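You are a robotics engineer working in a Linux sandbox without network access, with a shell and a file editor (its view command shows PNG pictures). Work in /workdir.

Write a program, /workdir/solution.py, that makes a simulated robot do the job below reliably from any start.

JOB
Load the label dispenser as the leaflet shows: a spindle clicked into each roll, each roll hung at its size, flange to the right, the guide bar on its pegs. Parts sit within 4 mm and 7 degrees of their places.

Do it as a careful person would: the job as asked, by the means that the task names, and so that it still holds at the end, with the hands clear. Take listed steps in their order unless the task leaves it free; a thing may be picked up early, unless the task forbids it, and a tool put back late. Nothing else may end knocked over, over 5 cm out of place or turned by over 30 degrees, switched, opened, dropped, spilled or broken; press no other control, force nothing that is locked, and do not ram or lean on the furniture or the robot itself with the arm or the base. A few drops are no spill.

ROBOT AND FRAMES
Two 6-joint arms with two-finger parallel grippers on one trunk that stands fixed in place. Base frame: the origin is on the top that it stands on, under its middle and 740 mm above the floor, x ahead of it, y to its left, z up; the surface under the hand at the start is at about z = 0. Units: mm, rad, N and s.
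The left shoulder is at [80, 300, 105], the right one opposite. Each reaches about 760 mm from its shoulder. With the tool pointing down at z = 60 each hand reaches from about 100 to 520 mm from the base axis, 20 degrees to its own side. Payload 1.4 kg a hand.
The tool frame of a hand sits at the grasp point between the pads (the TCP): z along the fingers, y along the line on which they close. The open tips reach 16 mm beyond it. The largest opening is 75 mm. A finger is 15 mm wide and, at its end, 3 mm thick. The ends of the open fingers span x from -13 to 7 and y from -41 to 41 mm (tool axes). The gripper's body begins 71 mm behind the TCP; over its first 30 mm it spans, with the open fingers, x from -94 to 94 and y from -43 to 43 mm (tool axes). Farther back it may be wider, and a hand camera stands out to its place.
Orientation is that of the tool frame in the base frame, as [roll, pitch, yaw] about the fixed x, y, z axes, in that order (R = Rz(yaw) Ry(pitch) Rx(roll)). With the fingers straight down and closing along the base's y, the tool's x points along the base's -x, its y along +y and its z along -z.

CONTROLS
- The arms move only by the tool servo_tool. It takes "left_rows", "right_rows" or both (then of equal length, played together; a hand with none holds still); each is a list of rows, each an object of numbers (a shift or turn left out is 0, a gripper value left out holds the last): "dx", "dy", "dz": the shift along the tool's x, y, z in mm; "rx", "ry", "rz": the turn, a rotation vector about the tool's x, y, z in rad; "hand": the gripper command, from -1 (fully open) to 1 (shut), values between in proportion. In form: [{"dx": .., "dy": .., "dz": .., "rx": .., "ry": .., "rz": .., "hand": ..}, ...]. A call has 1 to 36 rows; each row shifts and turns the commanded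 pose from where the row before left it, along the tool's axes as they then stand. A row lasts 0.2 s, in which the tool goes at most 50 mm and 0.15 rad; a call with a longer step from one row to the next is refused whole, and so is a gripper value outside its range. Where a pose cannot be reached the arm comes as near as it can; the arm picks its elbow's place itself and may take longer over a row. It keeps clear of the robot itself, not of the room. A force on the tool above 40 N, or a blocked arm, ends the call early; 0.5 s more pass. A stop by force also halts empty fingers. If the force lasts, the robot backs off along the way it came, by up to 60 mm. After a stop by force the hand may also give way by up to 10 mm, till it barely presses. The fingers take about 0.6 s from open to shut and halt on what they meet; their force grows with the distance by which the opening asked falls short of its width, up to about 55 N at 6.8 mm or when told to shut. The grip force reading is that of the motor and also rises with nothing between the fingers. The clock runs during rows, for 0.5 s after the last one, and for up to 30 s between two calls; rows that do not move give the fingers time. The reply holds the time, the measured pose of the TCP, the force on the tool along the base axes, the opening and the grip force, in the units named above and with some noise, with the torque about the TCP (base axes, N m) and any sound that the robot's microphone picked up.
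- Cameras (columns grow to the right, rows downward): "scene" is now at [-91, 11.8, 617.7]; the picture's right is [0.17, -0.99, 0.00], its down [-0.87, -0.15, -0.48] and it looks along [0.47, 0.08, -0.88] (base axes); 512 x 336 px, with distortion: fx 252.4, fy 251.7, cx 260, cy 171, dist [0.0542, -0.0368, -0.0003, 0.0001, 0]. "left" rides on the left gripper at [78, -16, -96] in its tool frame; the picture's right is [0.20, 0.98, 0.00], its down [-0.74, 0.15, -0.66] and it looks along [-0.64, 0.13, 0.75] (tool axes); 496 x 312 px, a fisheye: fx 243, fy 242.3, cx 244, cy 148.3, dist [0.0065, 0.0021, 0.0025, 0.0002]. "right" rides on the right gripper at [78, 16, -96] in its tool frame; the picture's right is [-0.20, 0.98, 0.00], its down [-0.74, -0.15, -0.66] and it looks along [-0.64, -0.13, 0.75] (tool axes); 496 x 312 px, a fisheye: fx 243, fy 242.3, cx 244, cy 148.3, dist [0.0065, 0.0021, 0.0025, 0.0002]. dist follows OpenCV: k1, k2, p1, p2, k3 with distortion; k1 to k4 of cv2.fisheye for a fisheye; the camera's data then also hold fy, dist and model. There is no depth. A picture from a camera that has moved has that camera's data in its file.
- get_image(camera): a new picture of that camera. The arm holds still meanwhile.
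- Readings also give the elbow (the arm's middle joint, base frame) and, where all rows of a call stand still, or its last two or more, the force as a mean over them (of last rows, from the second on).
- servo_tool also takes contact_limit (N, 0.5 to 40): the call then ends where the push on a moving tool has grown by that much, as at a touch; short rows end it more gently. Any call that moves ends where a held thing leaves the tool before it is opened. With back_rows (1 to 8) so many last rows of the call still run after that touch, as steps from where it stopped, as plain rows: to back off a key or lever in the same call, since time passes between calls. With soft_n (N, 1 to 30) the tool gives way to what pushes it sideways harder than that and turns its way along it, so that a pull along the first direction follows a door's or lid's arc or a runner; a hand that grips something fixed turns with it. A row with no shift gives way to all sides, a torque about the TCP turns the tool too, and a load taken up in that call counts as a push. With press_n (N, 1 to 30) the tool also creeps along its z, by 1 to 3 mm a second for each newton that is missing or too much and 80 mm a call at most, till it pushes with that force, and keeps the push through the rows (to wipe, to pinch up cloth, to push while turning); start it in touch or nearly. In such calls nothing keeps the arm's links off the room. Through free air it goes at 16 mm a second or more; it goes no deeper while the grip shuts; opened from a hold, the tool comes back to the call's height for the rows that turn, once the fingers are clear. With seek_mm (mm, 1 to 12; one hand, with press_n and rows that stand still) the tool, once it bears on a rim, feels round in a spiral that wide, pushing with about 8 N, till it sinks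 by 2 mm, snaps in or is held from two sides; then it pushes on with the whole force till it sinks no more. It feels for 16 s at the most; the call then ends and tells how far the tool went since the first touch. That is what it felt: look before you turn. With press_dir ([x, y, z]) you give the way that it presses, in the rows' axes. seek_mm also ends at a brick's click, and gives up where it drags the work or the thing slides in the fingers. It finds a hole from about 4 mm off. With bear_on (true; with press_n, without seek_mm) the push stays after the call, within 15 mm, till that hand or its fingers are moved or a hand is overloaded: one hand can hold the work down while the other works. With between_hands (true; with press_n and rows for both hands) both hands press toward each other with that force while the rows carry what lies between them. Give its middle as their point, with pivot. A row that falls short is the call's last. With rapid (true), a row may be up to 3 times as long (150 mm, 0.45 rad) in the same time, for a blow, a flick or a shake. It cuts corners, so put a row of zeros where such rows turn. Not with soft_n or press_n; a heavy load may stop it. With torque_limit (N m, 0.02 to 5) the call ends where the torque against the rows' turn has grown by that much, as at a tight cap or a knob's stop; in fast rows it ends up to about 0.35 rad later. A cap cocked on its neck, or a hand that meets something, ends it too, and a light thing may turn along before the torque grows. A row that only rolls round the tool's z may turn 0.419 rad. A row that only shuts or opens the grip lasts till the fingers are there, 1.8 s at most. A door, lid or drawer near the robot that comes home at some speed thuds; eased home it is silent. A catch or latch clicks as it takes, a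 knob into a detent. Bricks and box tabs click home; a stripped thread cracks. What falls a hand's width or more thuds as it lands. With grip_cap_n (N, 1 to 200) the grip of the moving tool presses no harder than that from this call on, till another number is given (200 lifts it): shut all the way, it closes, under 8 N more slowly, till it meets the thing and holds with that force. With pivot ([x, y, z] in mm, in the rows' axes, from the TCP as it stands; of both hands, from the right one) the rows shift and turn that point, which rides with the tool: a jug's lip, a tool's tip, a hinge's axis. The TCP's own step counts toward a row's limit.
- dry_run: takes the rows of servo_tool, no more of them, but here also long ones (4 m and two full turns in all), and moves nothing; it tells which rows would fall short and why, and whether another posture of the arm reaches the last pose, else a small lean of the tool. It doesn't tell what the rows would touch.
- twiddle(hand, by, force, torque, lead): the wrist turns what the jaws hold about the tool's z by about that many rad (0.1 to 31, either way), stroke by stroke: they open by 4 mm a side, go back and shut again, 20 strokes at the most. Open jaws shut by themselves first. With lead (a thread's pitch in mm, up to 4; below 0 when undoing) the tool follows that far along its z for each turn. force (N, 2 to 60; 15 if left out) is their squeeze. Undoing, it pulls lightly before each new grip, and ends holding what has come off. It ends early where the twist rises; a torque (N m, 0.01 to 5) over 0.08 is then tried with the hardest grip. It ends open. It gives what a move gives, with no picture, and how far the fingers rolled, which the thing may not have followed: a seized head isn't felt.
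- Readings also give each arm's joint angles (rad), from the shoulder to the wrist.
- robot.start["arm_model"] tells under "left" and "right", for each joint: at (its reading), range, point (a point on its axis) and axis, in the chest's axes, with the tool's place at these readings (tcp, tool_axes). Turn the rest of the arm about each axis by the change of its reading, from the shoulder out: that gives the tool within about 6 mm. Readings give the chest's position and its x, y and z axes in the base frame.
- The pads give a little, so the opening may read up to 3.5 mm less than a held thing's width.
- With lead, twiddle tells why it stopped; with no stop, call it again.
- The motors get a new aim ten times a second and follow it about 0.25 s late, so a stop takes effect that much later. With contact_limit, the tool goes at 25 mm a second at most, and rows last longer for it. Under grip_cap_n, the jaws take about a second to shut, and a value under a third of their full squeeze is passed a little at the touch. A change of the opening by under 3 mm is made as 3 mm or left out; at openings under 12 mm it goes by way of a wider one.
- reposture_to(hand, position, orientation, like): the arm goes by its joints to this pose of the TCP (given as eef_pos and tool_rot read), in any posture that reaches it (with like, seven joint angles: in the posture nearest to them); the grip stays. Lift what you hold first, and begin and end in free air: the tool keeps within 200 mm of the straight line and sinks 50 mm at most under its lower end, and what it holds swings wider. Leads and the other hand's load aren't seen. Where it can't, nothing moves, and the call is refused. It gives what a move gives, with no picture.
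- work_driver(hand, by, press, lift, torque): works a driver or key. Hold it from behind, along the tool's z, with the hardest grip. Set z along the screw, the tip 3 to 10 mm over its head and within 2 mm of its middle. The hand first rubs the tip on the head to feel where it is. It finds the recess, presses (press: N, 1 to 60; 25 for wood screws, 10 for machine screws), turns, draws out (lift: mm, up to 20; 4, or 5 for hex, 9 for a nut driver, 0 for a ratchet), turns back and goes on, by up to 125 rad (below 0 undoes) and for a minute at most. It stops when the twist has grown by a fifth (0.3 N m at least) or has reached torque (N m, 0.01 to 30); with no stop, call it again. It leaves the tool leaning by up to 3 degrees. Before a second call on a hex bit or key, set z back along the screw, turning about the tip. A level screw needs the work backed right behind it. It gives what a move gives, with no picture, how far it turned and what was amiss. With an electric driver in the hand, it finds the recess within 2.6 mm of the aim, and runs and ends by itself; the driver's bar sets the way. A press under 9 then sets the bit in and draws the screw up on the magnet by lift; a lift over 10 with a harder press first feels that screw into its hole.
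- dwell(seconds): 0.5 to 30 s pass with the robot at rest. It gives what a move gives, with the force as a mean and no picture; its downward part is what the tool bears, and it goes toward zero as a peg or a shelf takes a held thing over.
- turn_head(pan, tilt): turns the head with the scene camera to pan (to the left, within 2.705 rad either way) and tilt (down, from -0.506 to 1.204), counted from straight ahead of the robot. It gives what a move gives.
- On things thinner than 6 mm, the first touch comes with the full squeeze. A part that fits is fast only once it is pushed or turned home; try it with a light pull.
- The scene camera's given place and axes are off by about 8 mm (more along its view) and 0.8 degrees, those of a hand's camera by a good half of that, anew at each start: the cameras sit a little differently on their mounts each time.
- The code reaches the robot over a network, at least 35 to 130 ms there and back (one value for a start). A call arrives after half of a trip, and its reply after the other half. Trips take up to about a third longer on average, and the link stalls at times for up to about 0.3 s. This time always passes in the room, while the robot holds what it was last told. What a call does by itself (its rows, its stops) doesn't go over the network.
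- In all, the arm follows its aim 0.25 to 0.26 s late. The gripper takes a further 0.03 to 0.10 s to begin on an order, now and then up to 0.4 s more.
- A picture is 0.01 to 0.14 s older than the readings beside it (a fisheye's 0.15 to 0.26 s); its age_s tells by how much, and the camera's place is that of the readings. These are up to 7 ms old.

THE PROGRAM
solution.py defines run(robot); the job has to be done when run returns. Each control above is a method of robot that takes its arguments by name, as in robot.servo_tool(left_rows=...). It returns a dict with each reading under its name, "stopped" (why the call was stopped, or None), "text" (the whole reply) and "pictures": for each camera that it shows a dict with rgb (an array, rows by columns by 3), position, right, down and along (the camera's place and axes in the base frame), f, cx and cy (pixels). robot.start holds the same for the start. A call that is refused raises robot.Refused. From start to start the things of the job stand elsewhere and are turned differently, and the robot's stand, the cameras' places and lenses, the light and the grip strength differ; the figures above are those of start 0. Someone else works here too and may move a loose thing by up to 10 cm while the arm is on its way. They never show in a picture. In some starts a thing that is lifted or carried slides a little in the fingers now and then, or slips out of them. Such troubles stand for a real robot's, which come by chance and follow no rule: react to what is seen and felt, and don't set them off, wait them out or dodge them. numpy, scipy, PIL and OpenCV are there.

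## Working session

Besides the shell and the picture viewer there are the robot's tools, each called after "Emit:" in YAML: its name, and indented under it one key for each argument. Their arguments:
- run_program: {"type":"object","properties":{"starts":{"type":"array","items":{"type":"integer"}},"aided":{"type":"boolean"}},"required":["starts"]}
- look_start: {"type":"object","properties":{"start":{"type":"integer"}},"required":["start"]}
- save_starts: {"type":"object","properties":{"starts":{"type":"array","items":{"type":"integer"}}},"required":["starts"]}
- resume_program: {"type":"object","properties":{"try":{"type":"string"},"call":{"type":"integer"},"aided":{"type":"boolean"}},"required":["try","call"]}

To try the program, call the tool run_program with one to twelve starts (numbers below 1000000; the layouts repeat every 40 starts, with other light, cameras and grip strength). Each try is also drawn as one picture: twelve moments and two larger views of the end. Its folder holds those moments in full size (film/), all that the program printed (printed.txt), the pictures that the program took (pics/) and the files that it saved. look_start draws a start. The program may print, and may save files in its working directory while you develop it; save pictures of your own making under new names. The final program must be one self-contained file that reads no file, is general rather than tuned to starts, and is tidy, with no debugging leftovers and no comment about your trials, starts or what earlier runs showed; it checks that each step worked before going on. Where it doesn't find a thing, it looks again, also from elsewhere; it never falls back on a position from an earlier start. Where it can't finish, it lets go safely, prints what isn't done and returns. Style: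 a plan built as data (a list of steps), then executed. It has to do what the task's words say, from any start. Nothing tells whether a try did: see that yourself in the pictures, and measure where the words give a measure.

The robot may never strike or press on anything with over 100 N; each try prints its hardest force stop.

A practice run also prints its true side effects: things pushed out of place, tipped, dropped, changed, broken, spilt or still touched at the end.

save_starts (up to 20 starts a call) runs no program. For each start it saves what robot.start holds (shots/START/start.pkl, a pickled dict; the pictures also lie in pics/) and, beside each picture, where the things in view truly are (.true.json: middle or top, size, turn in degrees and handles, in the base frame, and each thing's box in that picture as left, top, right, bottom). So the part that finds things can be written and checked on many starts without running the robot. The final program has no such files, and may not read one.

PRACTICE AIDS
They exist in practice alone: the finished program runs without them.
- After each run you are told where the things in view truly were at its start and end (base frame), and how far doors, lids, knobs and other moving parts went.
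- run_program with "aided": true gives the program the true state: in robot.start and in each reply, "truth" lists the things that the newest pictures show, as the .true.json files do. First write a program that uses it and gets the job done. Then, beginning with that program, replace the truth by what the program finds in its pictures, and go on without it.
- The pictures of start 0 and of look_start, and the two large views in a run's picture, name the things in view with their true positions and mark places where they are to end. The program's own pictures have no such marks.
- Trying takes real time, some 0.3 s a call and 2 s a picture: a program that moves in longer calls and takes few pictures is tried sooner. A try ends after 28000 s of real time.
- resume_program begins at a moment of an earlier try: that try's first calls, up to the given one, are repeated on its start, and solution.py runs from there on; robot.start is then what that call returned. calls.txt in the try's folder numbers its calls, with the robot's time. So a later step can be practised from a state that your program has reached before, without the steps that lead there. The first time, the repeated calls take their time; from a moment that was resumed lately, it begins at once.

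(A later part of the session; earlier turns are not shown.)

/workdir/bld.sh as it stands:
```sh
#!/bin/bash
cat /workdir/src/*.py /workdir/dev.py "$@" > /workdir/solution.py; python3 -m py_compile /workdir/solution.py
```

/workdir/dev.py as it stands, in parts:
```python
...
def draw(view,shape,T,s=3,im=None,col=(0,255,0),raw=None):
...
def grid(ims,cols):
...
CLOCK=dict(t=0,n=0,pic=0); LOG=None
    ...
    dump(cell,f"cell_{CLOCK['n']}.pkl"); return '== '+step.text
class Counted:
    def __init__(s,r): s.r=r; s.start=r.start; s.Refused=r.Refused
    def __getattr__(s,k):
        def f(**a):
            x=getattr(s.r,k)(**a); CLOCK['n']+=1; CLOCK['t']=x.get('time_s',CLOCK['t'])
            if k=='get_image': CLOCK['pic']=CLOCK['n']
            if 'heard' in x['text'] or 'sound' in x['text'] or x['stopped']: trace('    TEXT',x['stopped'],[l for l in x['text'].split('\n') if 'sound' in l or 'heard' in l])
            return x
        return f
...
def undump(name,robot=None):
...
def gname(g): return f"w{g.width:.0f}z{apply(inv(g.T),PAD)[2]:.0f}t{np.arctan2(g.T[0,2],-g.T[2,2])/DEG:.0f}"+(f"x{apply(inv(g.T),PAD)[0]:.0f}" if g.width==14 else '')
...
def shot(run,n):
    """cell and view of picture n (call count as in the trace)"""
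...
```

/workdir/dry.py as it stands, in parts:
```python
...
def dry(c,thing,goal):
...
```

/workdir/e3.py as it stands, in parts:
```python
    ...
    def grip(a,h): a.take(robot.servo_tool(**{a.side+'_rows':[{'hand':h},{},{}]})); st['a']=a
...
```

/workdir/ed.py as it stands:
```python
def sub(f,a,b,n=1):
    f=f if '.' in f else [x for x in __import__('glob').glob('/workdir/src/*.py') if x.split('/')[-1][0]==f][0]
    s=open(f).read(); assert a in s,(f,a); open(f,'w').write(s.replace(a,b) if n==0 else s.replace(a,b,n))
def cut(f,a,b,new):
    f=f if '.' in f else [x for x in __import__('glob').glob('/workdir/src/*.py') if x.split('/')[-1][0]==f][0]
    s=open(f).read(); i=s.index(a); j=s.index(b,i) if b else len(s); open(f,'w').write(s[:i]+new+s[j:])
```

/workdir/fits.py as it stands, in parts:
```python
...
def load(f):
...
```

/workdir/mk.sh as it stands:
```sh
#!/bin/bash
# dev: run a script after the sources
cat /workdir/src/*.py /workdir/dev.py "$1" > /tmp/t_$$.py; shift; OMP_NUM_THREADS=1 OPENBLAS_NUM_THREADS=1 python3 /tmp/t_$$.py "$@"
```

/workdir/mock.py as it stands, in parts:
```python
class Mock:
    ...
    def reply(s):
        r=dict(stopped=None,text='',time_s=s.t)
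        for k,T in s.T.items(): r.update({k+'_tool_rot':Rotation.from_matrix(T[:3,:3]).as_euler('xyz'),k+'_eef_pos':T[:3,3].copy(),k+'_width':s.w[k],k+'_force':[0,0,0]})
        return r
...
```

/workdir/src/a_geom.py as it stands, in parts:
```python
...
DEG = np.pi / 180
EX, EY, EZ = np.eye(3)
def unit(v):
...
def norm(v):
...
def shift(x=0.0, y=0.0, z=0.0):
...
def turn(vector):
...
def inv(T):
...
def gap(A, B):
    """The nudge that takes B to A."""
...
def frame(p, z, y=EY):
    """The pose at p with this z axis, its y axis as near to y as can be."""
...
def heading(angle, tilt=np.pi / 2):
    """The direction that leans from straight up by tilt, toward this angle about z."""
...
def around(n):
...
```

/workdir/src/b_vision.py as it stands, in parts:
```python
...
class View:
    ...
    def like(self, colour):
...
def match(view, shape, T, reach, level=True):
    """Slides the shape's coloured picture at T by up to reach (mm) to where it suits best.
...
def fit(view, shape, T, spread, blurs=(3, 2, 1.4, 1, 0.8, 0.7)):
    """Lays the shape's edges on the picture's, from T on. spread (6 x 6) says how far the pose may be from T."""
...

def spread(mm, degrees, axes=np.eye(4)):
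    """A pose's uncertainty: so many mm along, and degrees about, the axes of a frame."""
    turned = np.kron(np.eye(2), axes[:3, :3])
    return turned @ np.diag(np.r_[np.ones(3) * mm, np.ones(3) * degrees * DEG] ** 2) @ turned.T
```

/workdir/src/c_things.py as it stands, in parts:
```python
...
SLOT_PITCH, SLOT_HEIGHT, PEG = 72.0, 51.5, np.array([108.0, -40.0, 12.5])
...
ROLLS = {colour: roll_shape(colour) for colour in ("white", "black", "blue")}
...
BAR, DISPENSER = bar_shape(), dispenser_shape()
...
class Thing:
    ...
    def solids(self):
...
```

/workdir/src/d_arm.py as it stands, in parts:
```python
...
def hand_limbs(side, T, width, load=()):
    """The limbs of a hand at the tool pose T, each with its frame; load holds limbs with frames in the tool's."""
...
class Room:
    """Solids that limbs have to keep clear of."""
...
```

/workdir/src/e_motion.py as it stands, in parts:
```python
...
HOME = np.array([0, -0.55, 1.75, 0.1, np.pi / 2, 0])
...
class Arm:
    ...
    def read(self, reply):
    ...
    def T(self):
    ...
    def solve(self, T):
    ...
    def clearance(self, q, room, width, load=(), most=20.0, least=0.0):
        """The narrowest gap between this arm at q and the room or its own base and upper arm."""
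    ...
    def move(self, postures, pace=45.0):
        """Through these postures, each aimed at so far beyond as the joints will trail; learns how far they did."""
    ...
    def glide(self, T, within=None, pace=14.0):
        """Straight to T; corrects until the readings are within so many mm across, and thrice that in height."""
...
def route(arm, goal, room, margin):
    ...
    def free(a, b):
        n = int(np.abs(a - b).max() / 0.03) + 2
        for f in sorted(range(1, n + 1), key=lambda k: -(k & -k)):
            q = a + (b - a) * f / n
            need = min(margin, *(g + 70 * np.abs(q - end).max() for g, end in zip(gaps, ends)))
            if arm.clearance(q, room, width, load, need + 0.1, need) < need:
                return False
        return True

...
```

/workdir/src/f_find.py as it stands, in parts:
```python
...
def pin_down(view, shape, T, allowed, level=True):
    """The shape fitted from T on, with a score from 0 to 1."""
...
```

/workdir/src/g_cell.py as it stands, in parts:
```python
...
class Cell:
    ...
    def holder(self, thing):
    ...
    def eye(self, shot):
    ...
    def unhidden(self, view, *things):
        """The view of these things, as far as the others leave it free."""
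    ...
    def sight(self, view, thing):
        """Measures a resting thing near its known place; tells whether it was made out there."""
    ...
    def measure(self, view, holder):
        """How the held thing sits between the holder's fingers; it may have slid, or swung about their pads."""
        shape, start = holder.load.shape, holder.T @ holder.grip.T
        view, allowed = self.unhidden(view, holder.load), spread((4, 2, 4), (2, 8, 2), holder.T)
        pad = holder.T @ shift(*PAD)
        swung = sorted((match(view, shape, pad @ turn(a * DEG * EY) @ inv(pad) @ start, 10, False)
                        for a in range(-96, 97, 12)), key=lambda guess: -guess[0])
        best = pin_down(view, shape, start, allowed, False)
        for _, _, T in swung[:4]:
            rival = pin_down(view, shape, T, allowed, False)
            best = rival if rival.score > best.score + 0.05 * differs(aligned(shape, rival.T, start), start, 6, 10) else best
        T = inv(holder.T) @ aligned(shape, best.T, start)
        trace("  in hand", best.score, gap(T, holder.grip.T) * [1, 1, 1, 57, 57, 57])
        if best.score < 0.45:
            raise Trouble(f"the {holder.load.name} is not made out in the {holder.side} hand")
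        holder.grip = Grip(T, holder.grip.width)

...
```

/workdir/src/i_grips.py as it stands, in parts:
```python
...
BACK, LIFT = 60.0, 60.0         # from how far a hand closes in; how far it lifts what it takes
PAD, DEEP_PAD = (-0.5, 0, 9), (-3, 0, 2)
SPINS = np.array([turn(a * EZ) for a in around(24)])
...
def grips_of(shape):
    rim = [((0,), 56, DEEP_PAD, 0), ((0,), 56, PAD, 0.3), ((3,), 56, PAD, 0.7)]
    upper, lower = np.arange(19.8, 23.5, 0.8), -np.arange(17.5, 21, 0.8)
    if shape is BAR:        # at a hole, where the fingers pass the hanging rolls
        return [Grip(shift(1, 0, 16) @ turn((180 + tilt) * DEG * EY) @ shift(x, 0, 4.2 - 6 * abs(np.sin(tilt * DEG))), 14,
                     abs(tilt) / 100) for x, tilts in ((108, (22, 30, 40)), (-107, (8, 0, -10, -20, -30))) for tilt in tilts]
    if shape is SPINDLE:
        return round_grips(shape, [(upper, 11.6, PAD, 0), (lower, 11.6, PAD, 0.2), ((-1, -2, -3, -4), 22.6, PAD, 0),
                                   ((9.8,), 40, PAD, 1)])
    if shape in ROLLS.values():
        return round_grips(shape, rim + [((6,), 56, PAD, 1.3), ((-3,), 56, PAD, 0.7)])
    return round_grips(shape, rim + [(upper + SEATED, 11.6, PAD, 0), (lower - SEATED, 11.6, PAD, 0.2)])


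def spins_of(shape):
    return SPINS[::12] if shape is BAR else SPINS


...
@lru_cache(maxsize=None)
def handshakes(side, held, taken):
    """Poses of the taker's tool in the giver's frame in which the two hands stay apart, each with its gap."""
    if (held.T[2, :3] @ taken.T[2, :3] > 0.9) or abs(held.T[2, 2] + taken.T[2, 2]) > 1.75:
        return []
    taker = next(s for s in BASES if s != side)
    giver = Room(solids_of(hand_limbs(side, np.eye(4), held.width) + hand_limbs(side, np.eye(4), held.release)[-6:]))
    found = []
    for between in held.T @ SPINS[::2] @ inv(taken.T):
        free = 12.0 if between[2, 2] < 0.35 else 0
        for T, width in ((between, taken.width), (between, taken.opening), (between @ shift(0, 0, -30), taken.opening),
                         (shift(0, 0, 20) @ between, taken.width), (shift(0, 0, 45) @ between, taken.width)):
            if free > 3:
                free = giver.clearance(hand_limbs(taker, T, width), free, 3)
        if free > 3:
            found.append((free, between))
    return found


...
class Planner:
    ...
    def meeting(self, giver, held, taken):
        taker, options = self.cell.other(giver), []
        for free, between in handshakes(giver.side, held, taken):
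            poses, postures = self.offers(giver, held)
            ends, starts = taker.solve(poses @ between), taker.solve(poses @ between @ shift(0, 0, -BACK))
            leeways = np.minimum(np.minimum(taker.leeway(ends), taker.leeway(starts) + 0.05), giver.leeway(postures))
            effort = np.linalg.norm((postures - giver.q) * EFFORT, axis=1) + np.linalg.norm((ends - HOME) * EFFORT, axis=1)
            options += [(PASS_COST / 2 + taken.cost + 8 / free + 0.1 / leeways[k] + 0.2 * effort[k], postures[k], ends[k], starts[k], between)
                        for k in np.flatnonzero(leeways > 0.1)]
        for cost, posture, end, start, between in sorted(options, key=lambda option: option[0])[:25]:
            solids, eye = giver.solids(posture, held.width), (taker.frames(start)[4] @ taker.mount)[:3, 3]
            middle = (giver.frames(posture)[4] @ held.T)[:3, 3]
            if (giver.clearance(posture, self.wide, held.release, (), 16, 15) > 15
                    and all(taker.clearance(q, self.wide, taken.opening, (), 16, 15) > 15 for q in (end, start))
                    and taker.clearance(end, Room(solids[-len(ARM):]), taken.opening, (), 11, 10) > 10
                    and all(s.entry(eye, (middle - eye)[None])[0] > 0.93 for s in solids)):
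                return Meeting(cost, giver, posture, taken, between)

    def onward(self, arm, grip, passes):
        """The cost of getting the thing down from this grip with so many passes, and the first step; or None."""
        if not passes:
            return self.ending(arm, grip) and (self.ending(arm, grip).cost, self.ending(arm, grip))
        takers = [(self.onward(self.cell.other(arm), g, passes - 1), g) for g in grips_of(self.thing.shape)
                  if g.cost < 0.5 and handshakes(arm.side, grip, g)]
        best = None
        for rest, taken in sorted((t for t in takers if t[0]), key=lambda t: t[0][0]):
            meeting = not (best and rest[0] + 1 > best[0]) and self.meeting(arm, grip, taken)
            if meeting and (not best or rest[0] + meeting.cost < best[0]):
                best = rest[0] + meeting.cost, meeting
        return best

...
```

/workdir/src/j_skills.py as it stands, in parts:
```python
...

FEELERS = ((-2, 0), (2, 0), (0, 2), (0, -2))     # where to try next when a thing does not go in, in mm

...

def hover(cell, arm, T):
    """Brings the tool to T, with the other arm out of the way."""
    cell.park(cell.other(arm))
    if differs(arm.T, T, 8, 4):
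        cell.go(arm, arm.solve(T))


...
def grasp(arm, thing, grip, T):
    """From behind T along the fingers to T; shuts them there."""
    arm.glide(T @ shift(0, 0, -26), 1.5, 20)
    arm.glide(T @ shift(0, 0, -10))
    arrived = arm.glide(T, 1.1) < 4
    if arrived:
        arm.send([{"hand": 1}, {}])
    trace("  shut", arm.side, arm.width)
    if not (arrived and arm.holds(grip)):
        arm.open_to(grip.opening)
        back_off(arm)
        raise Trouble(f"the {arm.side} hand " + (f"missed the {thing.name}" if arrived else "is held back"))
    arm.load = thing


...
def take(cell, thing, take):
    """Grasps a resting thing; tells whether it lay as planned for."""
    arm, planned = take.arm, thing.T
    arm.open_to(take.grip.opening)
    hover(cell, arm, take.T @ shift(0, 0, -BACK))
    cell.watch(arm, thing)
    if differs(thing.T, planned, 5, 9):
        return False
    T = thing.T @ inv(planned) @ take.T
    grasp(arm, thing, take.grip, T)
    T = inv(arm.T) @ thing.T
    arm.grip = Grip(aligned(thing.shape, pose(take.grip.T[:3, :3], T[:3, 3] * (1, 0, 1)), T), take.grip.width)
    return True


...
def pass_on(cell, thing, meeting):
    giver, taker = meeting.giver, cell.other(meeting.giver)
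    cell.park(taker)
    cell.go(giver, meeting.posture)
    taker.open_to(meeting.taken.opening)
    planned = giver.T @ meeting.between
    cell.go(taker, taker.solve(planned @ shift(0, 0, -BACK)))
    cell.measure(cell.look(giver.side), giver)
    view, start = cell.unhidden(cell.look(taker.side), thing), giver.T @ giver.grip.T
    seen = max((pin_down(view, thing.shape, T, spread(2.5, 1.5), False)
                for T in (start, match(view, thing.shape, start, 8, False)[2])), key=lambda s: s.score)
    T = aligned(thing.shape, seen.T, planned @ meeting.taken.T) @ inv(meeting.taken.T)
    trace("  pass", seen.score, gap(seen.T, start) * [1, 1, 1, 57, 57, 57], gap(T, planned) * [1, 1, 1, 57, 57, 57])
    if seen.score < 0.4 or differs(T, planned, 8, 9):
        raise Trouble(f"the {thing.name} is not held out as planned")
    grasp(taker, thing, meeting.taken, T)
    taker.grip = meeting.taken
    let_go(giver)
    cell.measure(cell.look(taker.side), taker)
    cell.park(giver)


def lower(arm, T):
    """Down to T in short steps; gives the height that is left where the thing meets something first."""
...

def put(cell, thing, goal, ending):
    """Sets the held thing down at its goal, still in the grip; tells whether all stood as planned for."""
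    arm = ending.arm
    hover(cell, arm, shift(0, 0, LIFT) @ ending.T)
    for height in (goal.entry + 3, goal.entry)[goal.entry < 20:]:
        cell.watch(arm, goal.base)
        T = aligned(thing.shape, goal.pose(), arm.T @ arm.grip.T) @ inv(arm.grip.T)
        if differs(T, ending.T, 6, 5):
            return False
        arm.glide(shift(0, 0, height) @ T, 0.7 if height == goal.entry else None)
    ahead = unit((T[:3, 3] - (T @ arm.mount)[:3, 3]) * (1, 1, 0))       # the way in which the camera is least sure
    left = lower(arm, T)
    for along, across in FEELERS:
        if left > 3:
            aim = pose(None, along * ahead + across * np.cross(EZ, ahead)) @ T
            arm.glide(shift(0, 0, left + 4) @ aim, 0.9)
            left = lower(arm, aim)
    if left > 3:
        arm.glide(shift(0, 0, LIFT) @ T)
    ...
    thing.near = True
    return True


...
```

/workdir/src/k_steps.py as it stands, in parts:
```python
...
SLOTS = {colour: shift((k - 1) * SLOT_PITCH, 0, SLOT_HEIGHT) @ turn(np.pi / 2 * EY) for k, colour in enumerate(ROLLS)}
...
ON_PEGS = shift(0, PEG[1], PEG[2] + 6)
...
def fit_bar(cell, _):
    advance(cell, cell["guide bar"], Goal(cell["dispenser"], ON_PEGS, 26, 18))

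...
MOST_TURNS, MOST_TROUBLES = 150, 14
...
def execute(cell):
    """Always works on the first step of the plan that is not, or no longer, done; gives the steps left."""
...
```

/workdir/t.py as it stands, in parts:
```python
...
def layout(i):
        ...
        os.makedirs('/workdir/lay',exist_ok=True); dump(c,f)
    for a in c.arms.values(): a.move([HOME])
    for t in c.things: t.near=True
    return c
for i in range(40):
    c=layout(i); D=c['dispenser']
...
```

```bash
cd /workdir && sed -i "s/k+'_force':\[0,0,0\]})/k+'_force':[0,0,0],k+'_joint angles':[0]*7})/" mock.py && cat pl.py > /tmp/pl && python3 - <<'E'
s=open('/workdir/pl.py').read()
s=s.replace("    for a in c.arms.values(): a.move([HOME])\n","    for a in c.arms.values(): a.friction=np.zeros(6); a.move([HOME])\n")
open('/workdir/pl.py','w').write(s)
d=open('/workdir/dry.py').read(); d=d[d.index('def dry'):]
open('/workdir/dry.py','w').write("exec(open('/workdir/pl.py').read())\n"+d)
t=open('/workdir/t.py').read(); t=t[t.index('for i in range(40)'):]
open('/workdir/t.py','w').write("exec(open('/workdir/pl.py').read())\n"+t)
E
time ./mk.sh t.py
```

```text
0 [156.  67.   6.] 112 5 8 rt-30x-110:5.0 rt20x111:5.3
1 [181. 119.   6.] -67 6 8 rt-30x-110:4.9 lt0x108:3.7 lt10x110:4.3
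2 [139. 126.   6.] -118 5 8 lt0x108:3.7 lt10x110:4.0 lt20x111:4.4
3 [172. -63.   6.] 106 10 10 lt-30x-110:5.0 rt-30x-110:5.0 lt-40x-111:5.8 rt-40x-111:5.9 rt10x110:4.8 rt20x111:4.6
4 [148.  17.   6.] -100 9 8 lt-30x-110:5.0 lt-40x-111:5.8 lt0x108:4.3 lt20x111:4.7 lt30x112:5.1
5 [94. 59.  6.] 99 5 7 rt-30x-110:5.0 rt-40x-111:5.8
6 [153.  52.   6.] -76 5 8 rt-30x-110:5.0 rt-40x-111:5.8 lt0x108:4.0
7 [169.  33.   6.] -105 9 9 lt-30x-110:5.0 rt-30x-110:5.0
8 [137.  51.   6.] -54 10 8 lt-30x-110:5.0 rt-30x-110:5.0 lt0x108:4.8
9 [140.  57.   6.] -67 5 10 rt-30x-110:5.0 rt20x111:4.8
10 [191. -27.   6.] -84 9 8 lt-30x-110:5.0 rt-30x-110:5.0 rt0x108:3.9 rt10x110:4.8 rt20x111:4.5
11 [107.  63.   6.] 91 5 8 rt-30x-110:5.0 rt-40x-111:5.8 lt0x108:4.4
12 [170. -44.   6.] -71 10 8 lt-30x-110:5.0 rt-30x-110:5.0 lt-40x-111:5.8 rt0x108:4.5 rt10x110:4.1 rt20x111:4.4
13 [110.  94.   6.] -111 6 8 lt-30x-110:5.1 lt0x108:4.2 lt10x110:4.1 lt20x111:4.5
14 [139. -58.   6.] -112 5 8 lt-30x-110:4.9 rt0x108:3.8
15 [130.   6.   6.] -89 5 8 lt0x108:4.4
16 [113. -51.   6.] 85 5 8 lt-30x-110:5.0 lt-40x-111:5.8 rt0x108:4.1
17 [142. -60.   6.] -97 5 9 lt-30x-110:5.0 lt-40x-111:5.8 rt0x108:4.0
18 [156.  65.   6.] -84 5 8 rt-30x-110:6.1 lt0x108:4.1
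19 [168. -40.   6.] -80 10 8 lt-30x-110:5.0 rt-30x-110:5.0 rt-40x-111:5.8
20 [175.  50.   6.] -96 10 8 lt-30x-110:5.0 rt-30x-110:5.0 rt-40x-111:5.8 lt20x111:4.7
21 [142.  93.   6.] -82 6 7 rt-30x-110:5.0 rt-40x-111:5.8 lt0x108:3.7 lt10x110:4.4
22 [122.  13.   6.] 100 5 8 rt-30x-110:5.0 rt-40x-111:5.8 lt0x108:4.2
23 [146.  45.   6.] -85 6 8 rt-30x-110:5.0 rt-40x-111:5.8 lt0x108:3.8
24 [139. 119.   6.] 85 6 8 rt-30x-110:4.9 rt-40x-111:5.8 lt0x108:3.8 lt10x110:4.1
25 [174.  62.   6.] -93 10 8 lt-30x-110:5.0 rt-30x-110:5.0 lt-40x-111:5.8 rt-40x-111:5.8 lt0x108:3.9 lt10x110:4.3 lt20x111:4.4
26 [142.  35.   6.] 84 10 8 lt-30x-110:5.0 rt-30x-110:5.0 lt-40x-111:5.8
27 [153. -49.   6.] -99 6 8 lt-30x-110:5.0 lt-40x-111:5.8 rt0x108:3.9
28 [102. -88.   6.] 88 6 8 lt-30x-110:5.0 lt-40x-111:5.8 rt0x108:3.7 rt10x110:4.3
29 [153.  30.   6.] -87 5 8 rt-30x-110:5.0
30 [162.  30.   6.] -84 6 8 rt-30x-110:5.0 rt-40x-111:5.8
31 [178. -67.   6.] -91 10 7 lt-30x-110:5.0 rt-30x-110:5.0 lt-40x-111:5.8 rt-40x-111:5.8 rt20x111:4.7
32 [179.  34.   6.] 90 11 8 lt-30x-110:5.0 rt-30x-110:5.0 lt-40x-111:5.8 rt-40x-111:5.8 lt20x111:5.7 lt30x112:5.2
33 [136. -48.   6.] 63 6 8 lt-30x-110:5.0 rt0x108:4.2
34 [137.  56.   6.] 91 6 7 rt-30x-110:5.0 rt-40x-111:5.8 lt0x108:3.7
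35 [147.  99.   6.] 132 2 9
36 [167. -58.   6.] 98 8 10 lt-30x-110:5.0 rt-30x-110:5.0 rt0x108:4.8
37 [139. -12.   6.] -100 6 8 lt-30x-110:5.0 lt-40x-111:5.8 rt0x108:4.1
38 [117. -21.   6.] 88 3 8 rt0x108:4.2
39 [147.  63.   6.] -114 7 8 lt-30x-110:5.0 lt0x108:4.1 lt10x110:4.1 lt20x111:4.4
real	0m14.804s
user	0m14.140s
sys	0m0.517s
```

```bash
cd /workdir && python3 - <<'E'
from ed import *
cut('j','FEELERS =','def hover(','''CIRCLES = (1.5, 2.5, 3.5, 4.5)      # radii on which a thing is rubbed round when it does not go in


class Goal:
    """A pose on a base. The thing enters it from so far above, and may drop the last few mm into it."""

    def __init__(self, base, local, entry, drop=0.0):
        self.base, self.local, self.entry, self.drop = base, shift(0, 0, drop) @ local, entry - drop, drop

    def pose(self):
        return self.base.T @ self.local


''')
sub('j','def put(cell','''def feel_in(arm, T):
    """Down to T, with a light rub round wherever the thing bears on a rim; gives the height that is left."""
    left = lower(arm, T)
    for radius in CIRCLES:
        if left > 3:
            arm.move([arm.solve(pose(None, radius * heading(a) + (left - 8) * EZ) @ T) for a in around(8)], pace=6)
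            trace("   circle", radius, gap(arm.T, T)[:3], arm.force)
            left = lower(arm, T)
    return left


def thread(arm, T):
    """Puts the bar's hole between the fingers on its peg, then sweeps the far end over the other peg till it drops."""
    end = np.sign(inv(arm.grip.T)[0, 3])
    hole = T @ arm.grip.T @ shift(end * PEG[0], 0, -6)

    def tipped(height, rise, swing=0.0):
        return shift(0, 0, height) @ hole @ turn(swing * DEG * EZ) @ turn(end * rise * DEG * EY) @ inv(hole) @ T

    def state():
        return gap(inv(hole) @ arm.T @ inv(T) @ hole, np.eye(4)) * [1, 1, 1, 57, 57 * end, 57]

    arm.glide(tipped(25, 3), 0.7)
    trace("   tipped", state)
    left = feel_in(arm, tipped(11, 3))
    trace("   first", state)
    if left > 3:
        return left + 11
    for swing in (0, 0.8, 1.6, 0.8, 0, -0.8, -1.6, -0.8, 0):
        arm.move([arm.solve(tipped(11, 0, swing))], pace=2)
        trace("   swept", swing, state)
    left = lower(arm, T)
    trace("   second", state)
    return left


def put(cell''')
cut('j','    ahead = unit(','    if left > 3:\n        arm.glide(shift(0, 0, LIFT) @ T)','''    left = (thread if thing.shape is BAR else feel_in)(arm, T)
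''')
sub('k','ON_PEGS, 26, 18)','ON_PEGS, 36, 1.5)')
sub('i','''def handshakes(side, held, taken):''','''def handshakes(side, shape, held, taken):''')
sub('i','''    if (held.T[2, :3] @ taken.T[2, :3] > 0.9) or abs(held.T[2, 2] + taken.T[2, 2]) > 1.75:
        return []
''','''    if shape is not BAR and abs(held.T[2, 2] + taken.T[2, 2]) > 1.75:
        return []
''') if 0 else None
sub('i','''    if (held.T[2, :3] @ taken.T[2, :3] > 0.9) or abs(held.T[2, 2] + taken.T[2, 2]) > 1.75:
''','''    if shape is not BAR and (held.T[2, :3] @ taken.T[2, :3] > 0.9 or abs(held.T[2, 2] + taken.T[2, 2]) > 1.75):
''')
sub('i','held.T @ SPINS[::2] @ inv(taken.T)','held.T @ spins_of(shape, 2) @ inv(taken.T)')
sub('i','free = 12.0 if between[2, 2] < 0.35 else 0','free = 12.0 if between[2, 2] < 0.35 or shape is BAR else 0')
sub('i','''def spins_of(shape):
    return SPINS[::12] if shape is BAR else SPINS''','''def spins_of(shape, step=1):
    return SPINS[::12 if shape is BAR else step]''')
sub('i','handshakes(giver.side, held, taken)','handshakes(giver.side, self.thing.shape, held, taken)')
sub('i','handshakes(arm.side, grip, g)','handshakes(arm.side, self.thing.shape, grip, g)')
sub('dev.py',"            if 'heard' in x","            if 'truth' in x: TRUTH[:]=x['truth'] if isinstance(x['truth'],list) else x['truth']['things']\n            if 'heard' in x")
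sub('dev.py',"class Counted:","TRUTH=[]\ndef true(name,near=None):\n    L=[t for t in TRUTH if name in t['name']]\n    return min(L,key=lambda t:0 if near is None else norm(np.array(t['centre'])-near)) if L else None\nclass Counted:")
E
cat > r.py <<'E'
_trace=trace
def trace(*a):
    t=true('guide bar')
    _trace(*a,*([{k:v for k,v in t.items() if k in('centre','yaw','tilt')}] if t and str(a[0]).startswith('  ') and 'glide' not in str(a[0]) else []))
def run(robot):
    global LOG,MOST_TROUBLES
    LOG=open('trace.txt','w'); MOST_TROUBLES=0
    r=Counted(robot); c,d=undump(f'/workdir/runs/{RUN}/cell_{CALL}.pkl',r); CLOCK['n']=CALL
    for a in c.arms.values(): a.read(robot.start)
    print([s.text for s in execute(c)])
E
cat > rs.sh <<'E'
#!/bin/bash
# dev: build for a resume: rs.sh RUN CALL
echo "RUN,CALL='$1',$2" > /tmp/rc.py; /workdir/bld.sh /tmp/rc.py /workdir/r.py
E
chmod +x rs.sh; ./rs.sh 017_start0 553; python3 -c "
import json;print([t for t in json.load(open('/workdir/shots/0/pics/000_scene.true.json'))['things'] if 'bar' in t['name'] or 'spindle' in t['name']][:2])"
```

```text
[{'name': 'guide bar', 'centre': [156.0, 67.0, 6.0], 'size': [236.0, 14.0, 12.0], 'yaw': 112.0, 'tilt': 0, 'foot_top_z': [0.0, 12.0], 'box': [207, 189, 298, 214]}, {'name': 'roll spindle', 'centre': [299.0, -214.0, 15.0], 'size': [40.0, 40.0, 51.0], 'yaw': 105.0, 'tilt': 67, 'foot_top_z': [-17.0, 46.0], 'box': [352, 160, 373, 175]}]
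```

Emit:
resume_program:
  try: "017_start0"
  call: 553
  aided: true

```text
start 0: the program ran to its end; ended at 968 s after 28 calls; force stops 0; side effects: reel bar is still touched; picture: runs/018_start0/film.png
truly, at the start (base frame, mm): dispenser base middle [290.0, 24.0, 32.0], turned -86.0 degrees; label roll middle [257.0, 266.0, 28.0], turned -78.0 degrees; label roll middle [432.0, 170.0, 10.0], turned 10.0 degrees; label roll middle [179.0, 250.0, 28.0], turned 22.0 degrees; guide bar middle [156.0, 67.0, 6.0], turned 112.0 degrees; roll spindle middle [299.0, -214.0, 15.0], turned 105.0 degrees; roll spindle middle [429.0, -271.0, 15.0], turned -68.0 degrees; roll spindle middle [427.0, -34.0, 15.0], turned -33.0 degrees; cone holder middle [400.0, -322.0, 21.0], turned -90.0 degrees; cone holder middle [315.0, -322.0, 21.0], turned -90.0 degrees; cone dish middle [399.0, -405.0, 6.0], turned -90.0 degrees; loading block middle [257.0, 266.0, 9.0], turned -78.0 degrees; cone dish middle [307.0, -405.0, 6.0], turned -90.0 degrees; cone holder middle [230.0, -322.0, 21.0], turned -90.0 degrees; spindle block middle [310.0, -150.0, 9.0], turned -90.0 degrees; cone dish middle [215.0, -405.0, 6.0], turned -90.0 degrees
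truly, at the end (base frame, mm): dispenser base middle [290.0, 24.0, 32.0], turned -86.0 degrees; label roll middle [297.0, 98.0, 52.0], turned -176.0 degrees; label roll middle [303.0, 26.0, 52.0], turned 4.0 degrees; label roll middle [308.0, -45.0, 52.0], turned -176.0 degrees; guide bar middle [445.0, -304.0, 585.0], turned -8.0 degrees; roll spindle middle [303.0, 24.0, 52.0], turned -176.0 degrees; roll spindle middle [308.0, -46.0, 52.0], turned 4.0 degrees; roll spindle middle [297.0, 96.0, 52.0], turned -176.0 degrees
put the guide bar on its pegs: the right arm has no free way
['hang roll L at its size', 'put the guide bar on its pegs', 'check the work, with the hands clear']
```

```bash
cd /workdir && cat runs/018_start0/trace.txt | cut -c1-190
```

```text
[0s c553 p0] == put the guide bar on its pegs
[929s c557 p557]   sight guide bar 0.88 [154.69  66.76   6.57] 0 {'centre': [156.0, 67.0, 6.0], 'yaw': 112.0, 'tilt': 0}
[929s c557 p557] == put the guide bar on its pegs
[929s c557 p557] guide bar take R w14z6t-30x-110 tilt30 c2.6
[941s c562 p562]   sight guide bar 0.8 [152.18  68.45   4.68] 2 {'centre': [156.0, 67.0, 6.0], 'yaw': 112.0, 'tilt': 0}
[949s c569 p562]       glide [-0.02  0.99  0.2   0.41  0.01  0.11]
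[950s c570 p562]   shut right 13.4 {'centre': [155.0, 72.0, 8.0], 'yaw': 110.0, 'tilt': 2}
[956s c574 p574]   in hand 0.68 [27.7   0.52 27.92 -0.37 22.27  0.51] {'centre': [154.0, 69.0, 64.0], 'yaw': 111.0, 'tilt': 2}
[956s c574 p574] == put the guide bar on its pegs
[956s c574 p574] guide bar pass>L w14z6t-30x-110 c2.9
[956s c574 p574] TROUBLE the right arm has no free way
[968s c581 p581]   sight dispenser 0.73 [302.04  25.18   0.14] 0 {'centre': [446.0, -304.0, 585.0], 'yaw': -8.0, 'tilt': 72}
[968s c581 p581]   sight loading block 0.88 [255.43 265.93   0.08] 0 {'centre': [446.0, -304.0, 585.0], 'yaw': -8.0, 'tilt': 72}
[968s c581 p581]   sight spindle block 0.87 [ 309.36 -150.61   -0.23] 0 {'centre': [446.0, -304.0, 585.0], 'yaw': -8.0, 'tilt': 72}
[968s c581 p581]   sight white roll 0.55 [296.17  98.15  52.68] 91 {'centre': [446.0, -304.0, 585.0], 'yaw': -8.0, 'tilt': 72}
[968s c581 p581]   sight black roll 0.5 [319.24  24.52  27.97] 90 {'centre': [446.0, -304.0, 585.0], 'yaw': -8.0, 'tilt': 72}
[968s c581 p581]   sight blue roll 0.54 [308.1  -44.68  51.45] 89 {'centre': [446.0, -304.0, 585.0], 'yaw': -8.0, 'tilt': 72}
```

```bash
cd /workdir && cat > t.py <<'E'
ims=[]
for n in (562,574):
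    c,v=shot('018_start0',n); b=c['guide bar']; a=c.holder(b)
    if a:
        T=a.T@a.grip.T; im=draw(c.unhidden(v,b),BAR,T,2); s=pin_down(c.unhidden(v,b),BAR,T,spread((4,2,4),(2,8,2),a.T),False); print(s.score,gap(inv(a.T)@s.T,a.grip.T)*[1,1,1,57,57,57]); c.measure(v,a); im=draw(c.unhidden(v,b),BAR,a.T@a.grip.T,2,im,(255,255,0))
    else: c.sight(v,b); im=draw(c.unhidden(v,b),BAR,b.T,2)
    ims.append(im)
cv2.imwrite('v/a.png',grid(ims,1))
E
./mk.sh t.py
```

```text
[0s c0 p0]   sight guide bar 0.8 [152.18  68.45   4.68] 2
0.0 [-3.95 -1.85 -0.49  0.53  0.26  0.86]
[0s c0 p0]   in hand 0.68 [27.7   0.52 27.92 -0.37 22.27  0.51]
```

View /workdir/v/a.png

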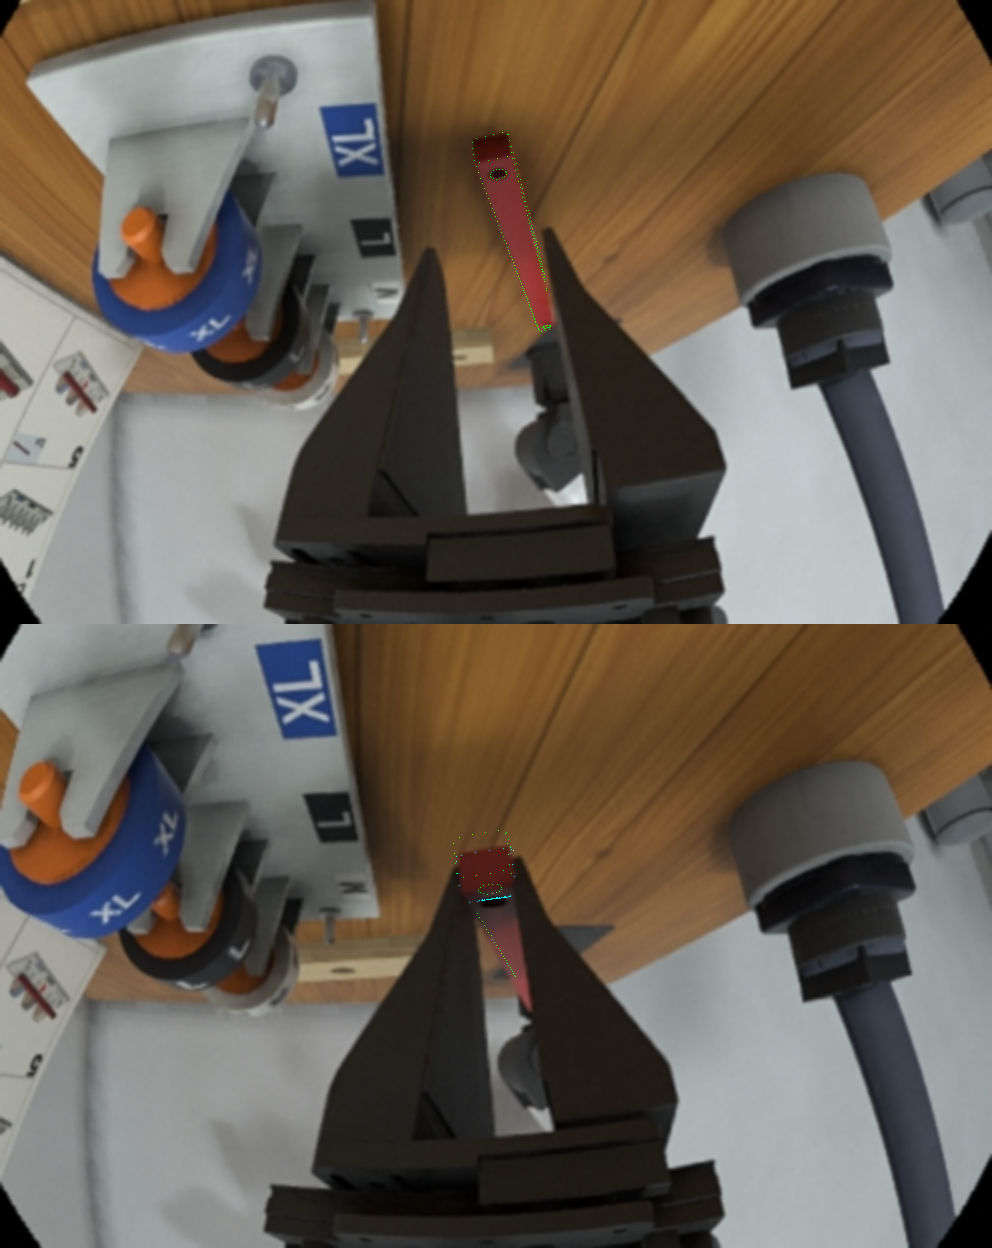

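```bash
cd /workdir && cat > t.py <<'E'
c,d=undump(f'runs/017_start0/cell_553.pkl'); bar=c['guide bar']; D=c['dispenser'].T
for colour in ROLLS: c[colour+' roll'].T=D@SLOTS[colour]
room=Room(c.solids(bar))
for h in (8,11,14):
  for tilt in (0,8,15,22,30):
    row=[]
    for x in range(-52,-20,3):
        o=[]
        for sp in SPINS[::12]:
            g=shift(1, 0, 16) @ turn((180 + tilt) * DEG * EY) @ shift(x, 0, 1.5 - 6 * abs(np.sin(tilt * DEG)))
            T=D@ON_PEGS@sp@inv(g)
            o.append(min(room.clearance(hand_limbs('left',shift(0,0,h+k)@T,17.5),20,-99) for k in (0,10,25)))
        row.append(f'{o[0]:4.1f}/{o[1]:4.1f}')
    print(h,f'{tilt:3d}',*row)
print(list(range(-52,-20,3)))
E
./mk.sh t.py
```

```text
8   0 -8.6/-8.6 -8.6/-8.6 -8.6/-8.6 -8.5/-8.5 -8.6/-8.6 -8.6/-8.6 -7.8/-7.8 -7.7/-7.7 -6.7/-6.7 -5.8/-5.7 -3.8/-3.8
8   8 -7.1/-7.1 -6.9/-6.9 -6.7/-6.7 -6.7/-6.6 -5.8/-5.8 -4.9/-4.8 -3.9/-3.9 -2.1/-2.0 -1.2/-1.1 -1.3/-1.4 -4.0/-4.1
8  15 -5.5/-5.5 -5.5/-5.5 -5.2/-5.2 -4.0/-4.0 -2.8/-2.7 -0.5/-0.5 -0.2/-0.2 -1.6/-1.6 -4.1/-4.2 -5.4/-5.4 -6.5/-6.5
8  22 -4.5/-4.5 -3.4/-3.4 -1.9/-1.9 -0.3/-1.8 -0.4/-1.8 -2.3/-2.3 -4.5/-4.6 -6.8/-6.9 -7.3/-7.3 -7.9/-8.0 -9.5/-9.5
8  30 -1.3/-14.0 -0.4/-11.9 -1.4/-11.9 -4.4/-9.2 -5.7/-8.5 -7.8/-8.5 -9.7/-9.7 -9.9/-9.9 -10.0/-10.1 -10.7/-10.7 -9.5/-10.0
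11   0 -7.3/-7.3 -7.3/-7.3 -7.3/-7.3 -7.4/-7.4 -7.4/-7.4 -7.4/-7.4 -6.9/-6.9 -6.0/-6.0 -5.1/-4.9 -4.3/-4.3 -2.8/-2.7
11   8 -5.8/-5.8 -5.6/-5.6 -5.6/-5.6 -5.5/-5.5 -4.8/-4.7 -4.0/-4.0 -1.9/-1.8 -1.5/-1.5  0.5/ 0.5 -1.1/-1.1 -1.5/-1.5
11  15 -4.5/-4.5 -4.5/-4.5 -3.6/-3.5 -2.9/-2.9 -1.1/-1.1  0.2/ 0.3  0.7/ 0.7 -1.1/-1.2 -2.7/-2.7 -3.5/-3.6 -5.6/-5.3
11  22 -3.5/-3.5 -2.3/-2.2 -1.0/-1.0  1.0/ 1.1  0.7/ 0.7 -1.5/-1.6 -3.8/-3.9 -4.5/-4.5 -5.6/-5.6 -7.2/-6.7 -8.2/-8.3
11  30 -0.2/-11.3  1.6/-11.0 -1.4/-9.1 -2.9/-9.1 -4.8/-6.2 -6.9/-7.0 -7.4/-7.4 -7.8/-7.8 -8.8/-8.5 -9.3/-9.3 -9.3/-9.3
14   0 -6.2/-6.2 -6.2/-6.2 -6.2/-6.2 -6.1/-6.1 -6.1/-6.1 -6.1/-6.1 -5.3/-5.3 -4.3/-4.2 -3.6/-3.6 -2.1/-2.0 -1.6/-1.4
14   8 -4.9/-4.8 -4.5/-4.5 -4.5/-4.5 -4.4/-4.4 -3.7/-3.6 -2.8/-2.7 -1.3/-1.3  0.9/ 0.9  1.2/ 1.2  1.3/ 1.3 -0.8/-1.1
14  15 -3.4/-3.4 -3.4/-3.4 -2.8/-2.7 -1.5/-1.5 -0.2/-0.1  1.2/ 1.2  1.7/ 1.7  0.1/ 0.1 -0.5/-0.7 -2.6/-2.7 -4.4/-4.4
14  22 -2.5/-2.5 -1.5/-1.5  0.4/ 0.4  1.7/ 1.8  1.3/ 1.2 -0.8/-0.9 -1.7/-1.7 -2.6/-2.7 -4.2/-4.0 -5.7/-5.7 -6.9/-7.0
14  30  0.2/-8.6  1.6/-8.6  0.1/-8.0 -1.8/-6.3 -3.9/-6.2 -4.6/-4.6 -4.9/-5.1 -6.1/-6.1 -7.3/-7.3 -7.9/-8.0 -7.9/-8.0
[-52, -49, -46, -43, -40, -37, -34, -31, -28, -25, -22]
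```

```bash
cd /workdir && python3 - <<'E'
from ed import *
cut('b','def spread(',None,'''def spread(mm, degrees, axes=np.eye(4), place=None):
    """A pose's uncertainty: so many mm along, and degrees about, the axes of a frame.

    With the pose's place given, those axes run through the frame's origin, else through the pose's own."""
    effect = np.kron(np.eye(2), axes[:3, :3])
    if place is not None:
        effect[:3, 3:] = np.cross(axes[:3, :3].T, place - axes[:3, 3]).T
    return effect @ np.diag(np.r_[np.ones(3) * mm, np.ones(3) * degrees * DEG] ** 2) @ effect.T


''')
cut('g','''        view, allowed = self.unhidden(view, holder.load)''','''        T = inv(holder.T) @ aligned''','''        view, pad = self.unhidden(view, holder.load), holder.T @ shift(*PAD)

        def fitted(T):
            return pin_down(view, shape, T, spread((4, 1.5, 4), (2, 3 if shape is BAR else 8, 1.5), pad, T[:3, 3]), False)

        swung = sorted((match(view, shape, pad @ turn(a * DEG * EY) @ inv(pad) @ start, 10, False)
                        for a in range(-96, 97, 12)), key=lambda guess: -guess[0])
        best = max(map(fitted, (start, match(view, shape, start, 8, False)[2])), key=lambda s: s.score)
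        for rival in (fitted(T) for _, _, T in swung[:4] if best.score < 0.75):
            best = rival if rival.score > best.score + 0.08 else best
''')
cut('j','''    T = inv(arm.T) @ thing.T
    arm.grip''','''    return True''','')
sub('j','''    arm.load = thing
''','''    arm.load, arm.grip = thing, grip
''')
sub('j','''    taker.grip = meeting.taken
''','')
sub('i','abs(tilt) / 100) for x','abs(tilt) / 300 + 0.35 * (x > 0)) for x')
E
cat > t.py <<'E'
c,v=shot('018_start0',574); b=c['guide bar']; a=c.holder(b); a.grip=grips_of(BAR)[1]
for k in range(2): c.measure(v,a); print(gname(a.grip))
im=draw(c.unhidden(v,b),BAR,a.T@a.grip.T,3)
cv2.imwrite('v/a.png',im[200:700,500:1000])
for run,ns in (('015_start0',(80,83,88,103,118,129,135,147,151)),('017_start3',(469,548,551))):
  for n in ns:
    c,v=shot(run,n); t=time.time()
    for a in c.arms.values():
        if a.load: c.measure(v,a); print(n,gname(a.grip),time.time()-t)
E
./mk.sh t.py
```

```text
[0s c0 p0]   in hand 0.68 [29.5   0.17 29.42 -0.49 22.2   0.65]
w14z5t-52x-109
[0s c0 p0]   in hand 0.69 [ 0.65  0.21 -1.   -0.24 -0.03  0.3 ]
w14z5t-52x-108
[0s c0 p0]   in hand 0.87 [-14.66  -0.51  17.     9.97 -66.85  15.33]
80 w12z27t7 0.2857022285461426
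[0s c0 p0]   in hand 0.87 [ -9.61  -0.83   9.82   4.16 -52.27   9.04]
83 w12z30t5 0.2538027763366699
[0s c0 p0]   in hand 0.83 [ -8.29   0.01   8.63   2.15 -45.12   6.85]
88 w12z29t6 0.14468717575073242
[0s c0 p0]   in hand 0.7 [ -5.34  -0.48   4.81   0.56 -20.66   1.51]
103 w12z28t7 0.25835180282592773
[0s c0 p0]   in hand 0.76 [-1.4  -0.32  2.42  0.08 -0.66 -0.  ]
118 w12z29t8 0.11617445945739746
[0s c0 p0]   in hand 0.77 [-0.49 -0.34 -1.61  0.   -0.21 -0.49]
129 w12z-19t90 0.1357707977294922
[0s c0 p0]   in hand 0.75 [ 0.1   0.17 -0.06  0.    0.22  0.02]
135 w12z-19t90 0.28491950035095215
[0s c0 p0]   in hand 0.6 [-0.38  0.2   0.54 -0.42 -1.24  0.41]
147 w12z23t-44 0.22230815887451172
[0s c0 p0]   in hand 0.63 [-0.48  0.05  1.04  0.09  0.38 -0.1 ]
151 w12z23t-44 0.20586895942687988
[0s c0 p0]   in hand 0.82 [-1.15 -0.53  4.66  2.88  1.03 -0.31]
469 w14z7t-9x-47 0.14074373245239258
[0s c0 p0]   in hand 0.81 [-1.83  0.64  2.19 -2.65  1.06  0.14]
548 w14z6t-9x46 0.14035344123840332
[0s c0 p0]   in hand 0.76 [ 1.   -0.41 -2.18 -0.37  0.88 -0.08]
551 w14z6t-10x39 0.1383812427520752
```

```bash
cd /workdir && cat > t.py <<'E'
c,v=shot('018_start0',574); b=c['guide bar']; a=c.holder(b); a.grip=grips_of(BAR)[1]
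v=c.unhidden(v,b); pad=a.T@shift(*PAD); start=a.T@a.grip.T; ims=[]
for d in ((0,0,0),(-3,0,0),(-5,0,0),(-5,0,3)):
    T0=a.T@shift(*d)@a.grip.T
    f=fit(v,BAR,T0,spread((4,1.5,4),(1,3,1.5),pad,T0[:3,3])); print(f.support,f.seen,match(v,BAR,f.T,0,False)[:2],gap(inv(pad)@f.T@inv(start)@pad,np.eye(4))*[1,1,1,57,57,57])
    ims.append(draw(v,BAR,f.T,4)[380:820,820:1160])
for m in (v.like('red')*127+128,np.clip(v.depth,0,255)):
    ims.append(cv2.cvtColor(cv2.resize(m.astype(np.uint8),None,fx=4,fy=4,interpolation=0),cv2.COLOR_GRAY2BGR)[380:820,820:1160])
cv2.imwrite('v/a.png',grid(ims,3))
E
./mk.sh t.py
```

```text
0.8436464666093959 0.23605150214592274 (-14.998529434204102, -0.01716824807226658) [-1.98 -0.12  0.13  0.3  -0.16  0.92]
0.845871210812643 0.22746781115879827 (-15.692153930664062, -0.017995569854974747) [-2.53 -0.27  0.86  0.29 -0.3   0.88]
0.847431212984656 0.22317596566523606 (-15.748512268066406, -0.017995569854974747) [-2.83 -0.33  1.29  0.23 -0.5   0.84]
0.8433335943199562 0.22746781115879827 (-29.12660026550293, -0.03165152668952942) [-3.62 -0.47  2.37  0.22 -0.66  0.85]
```

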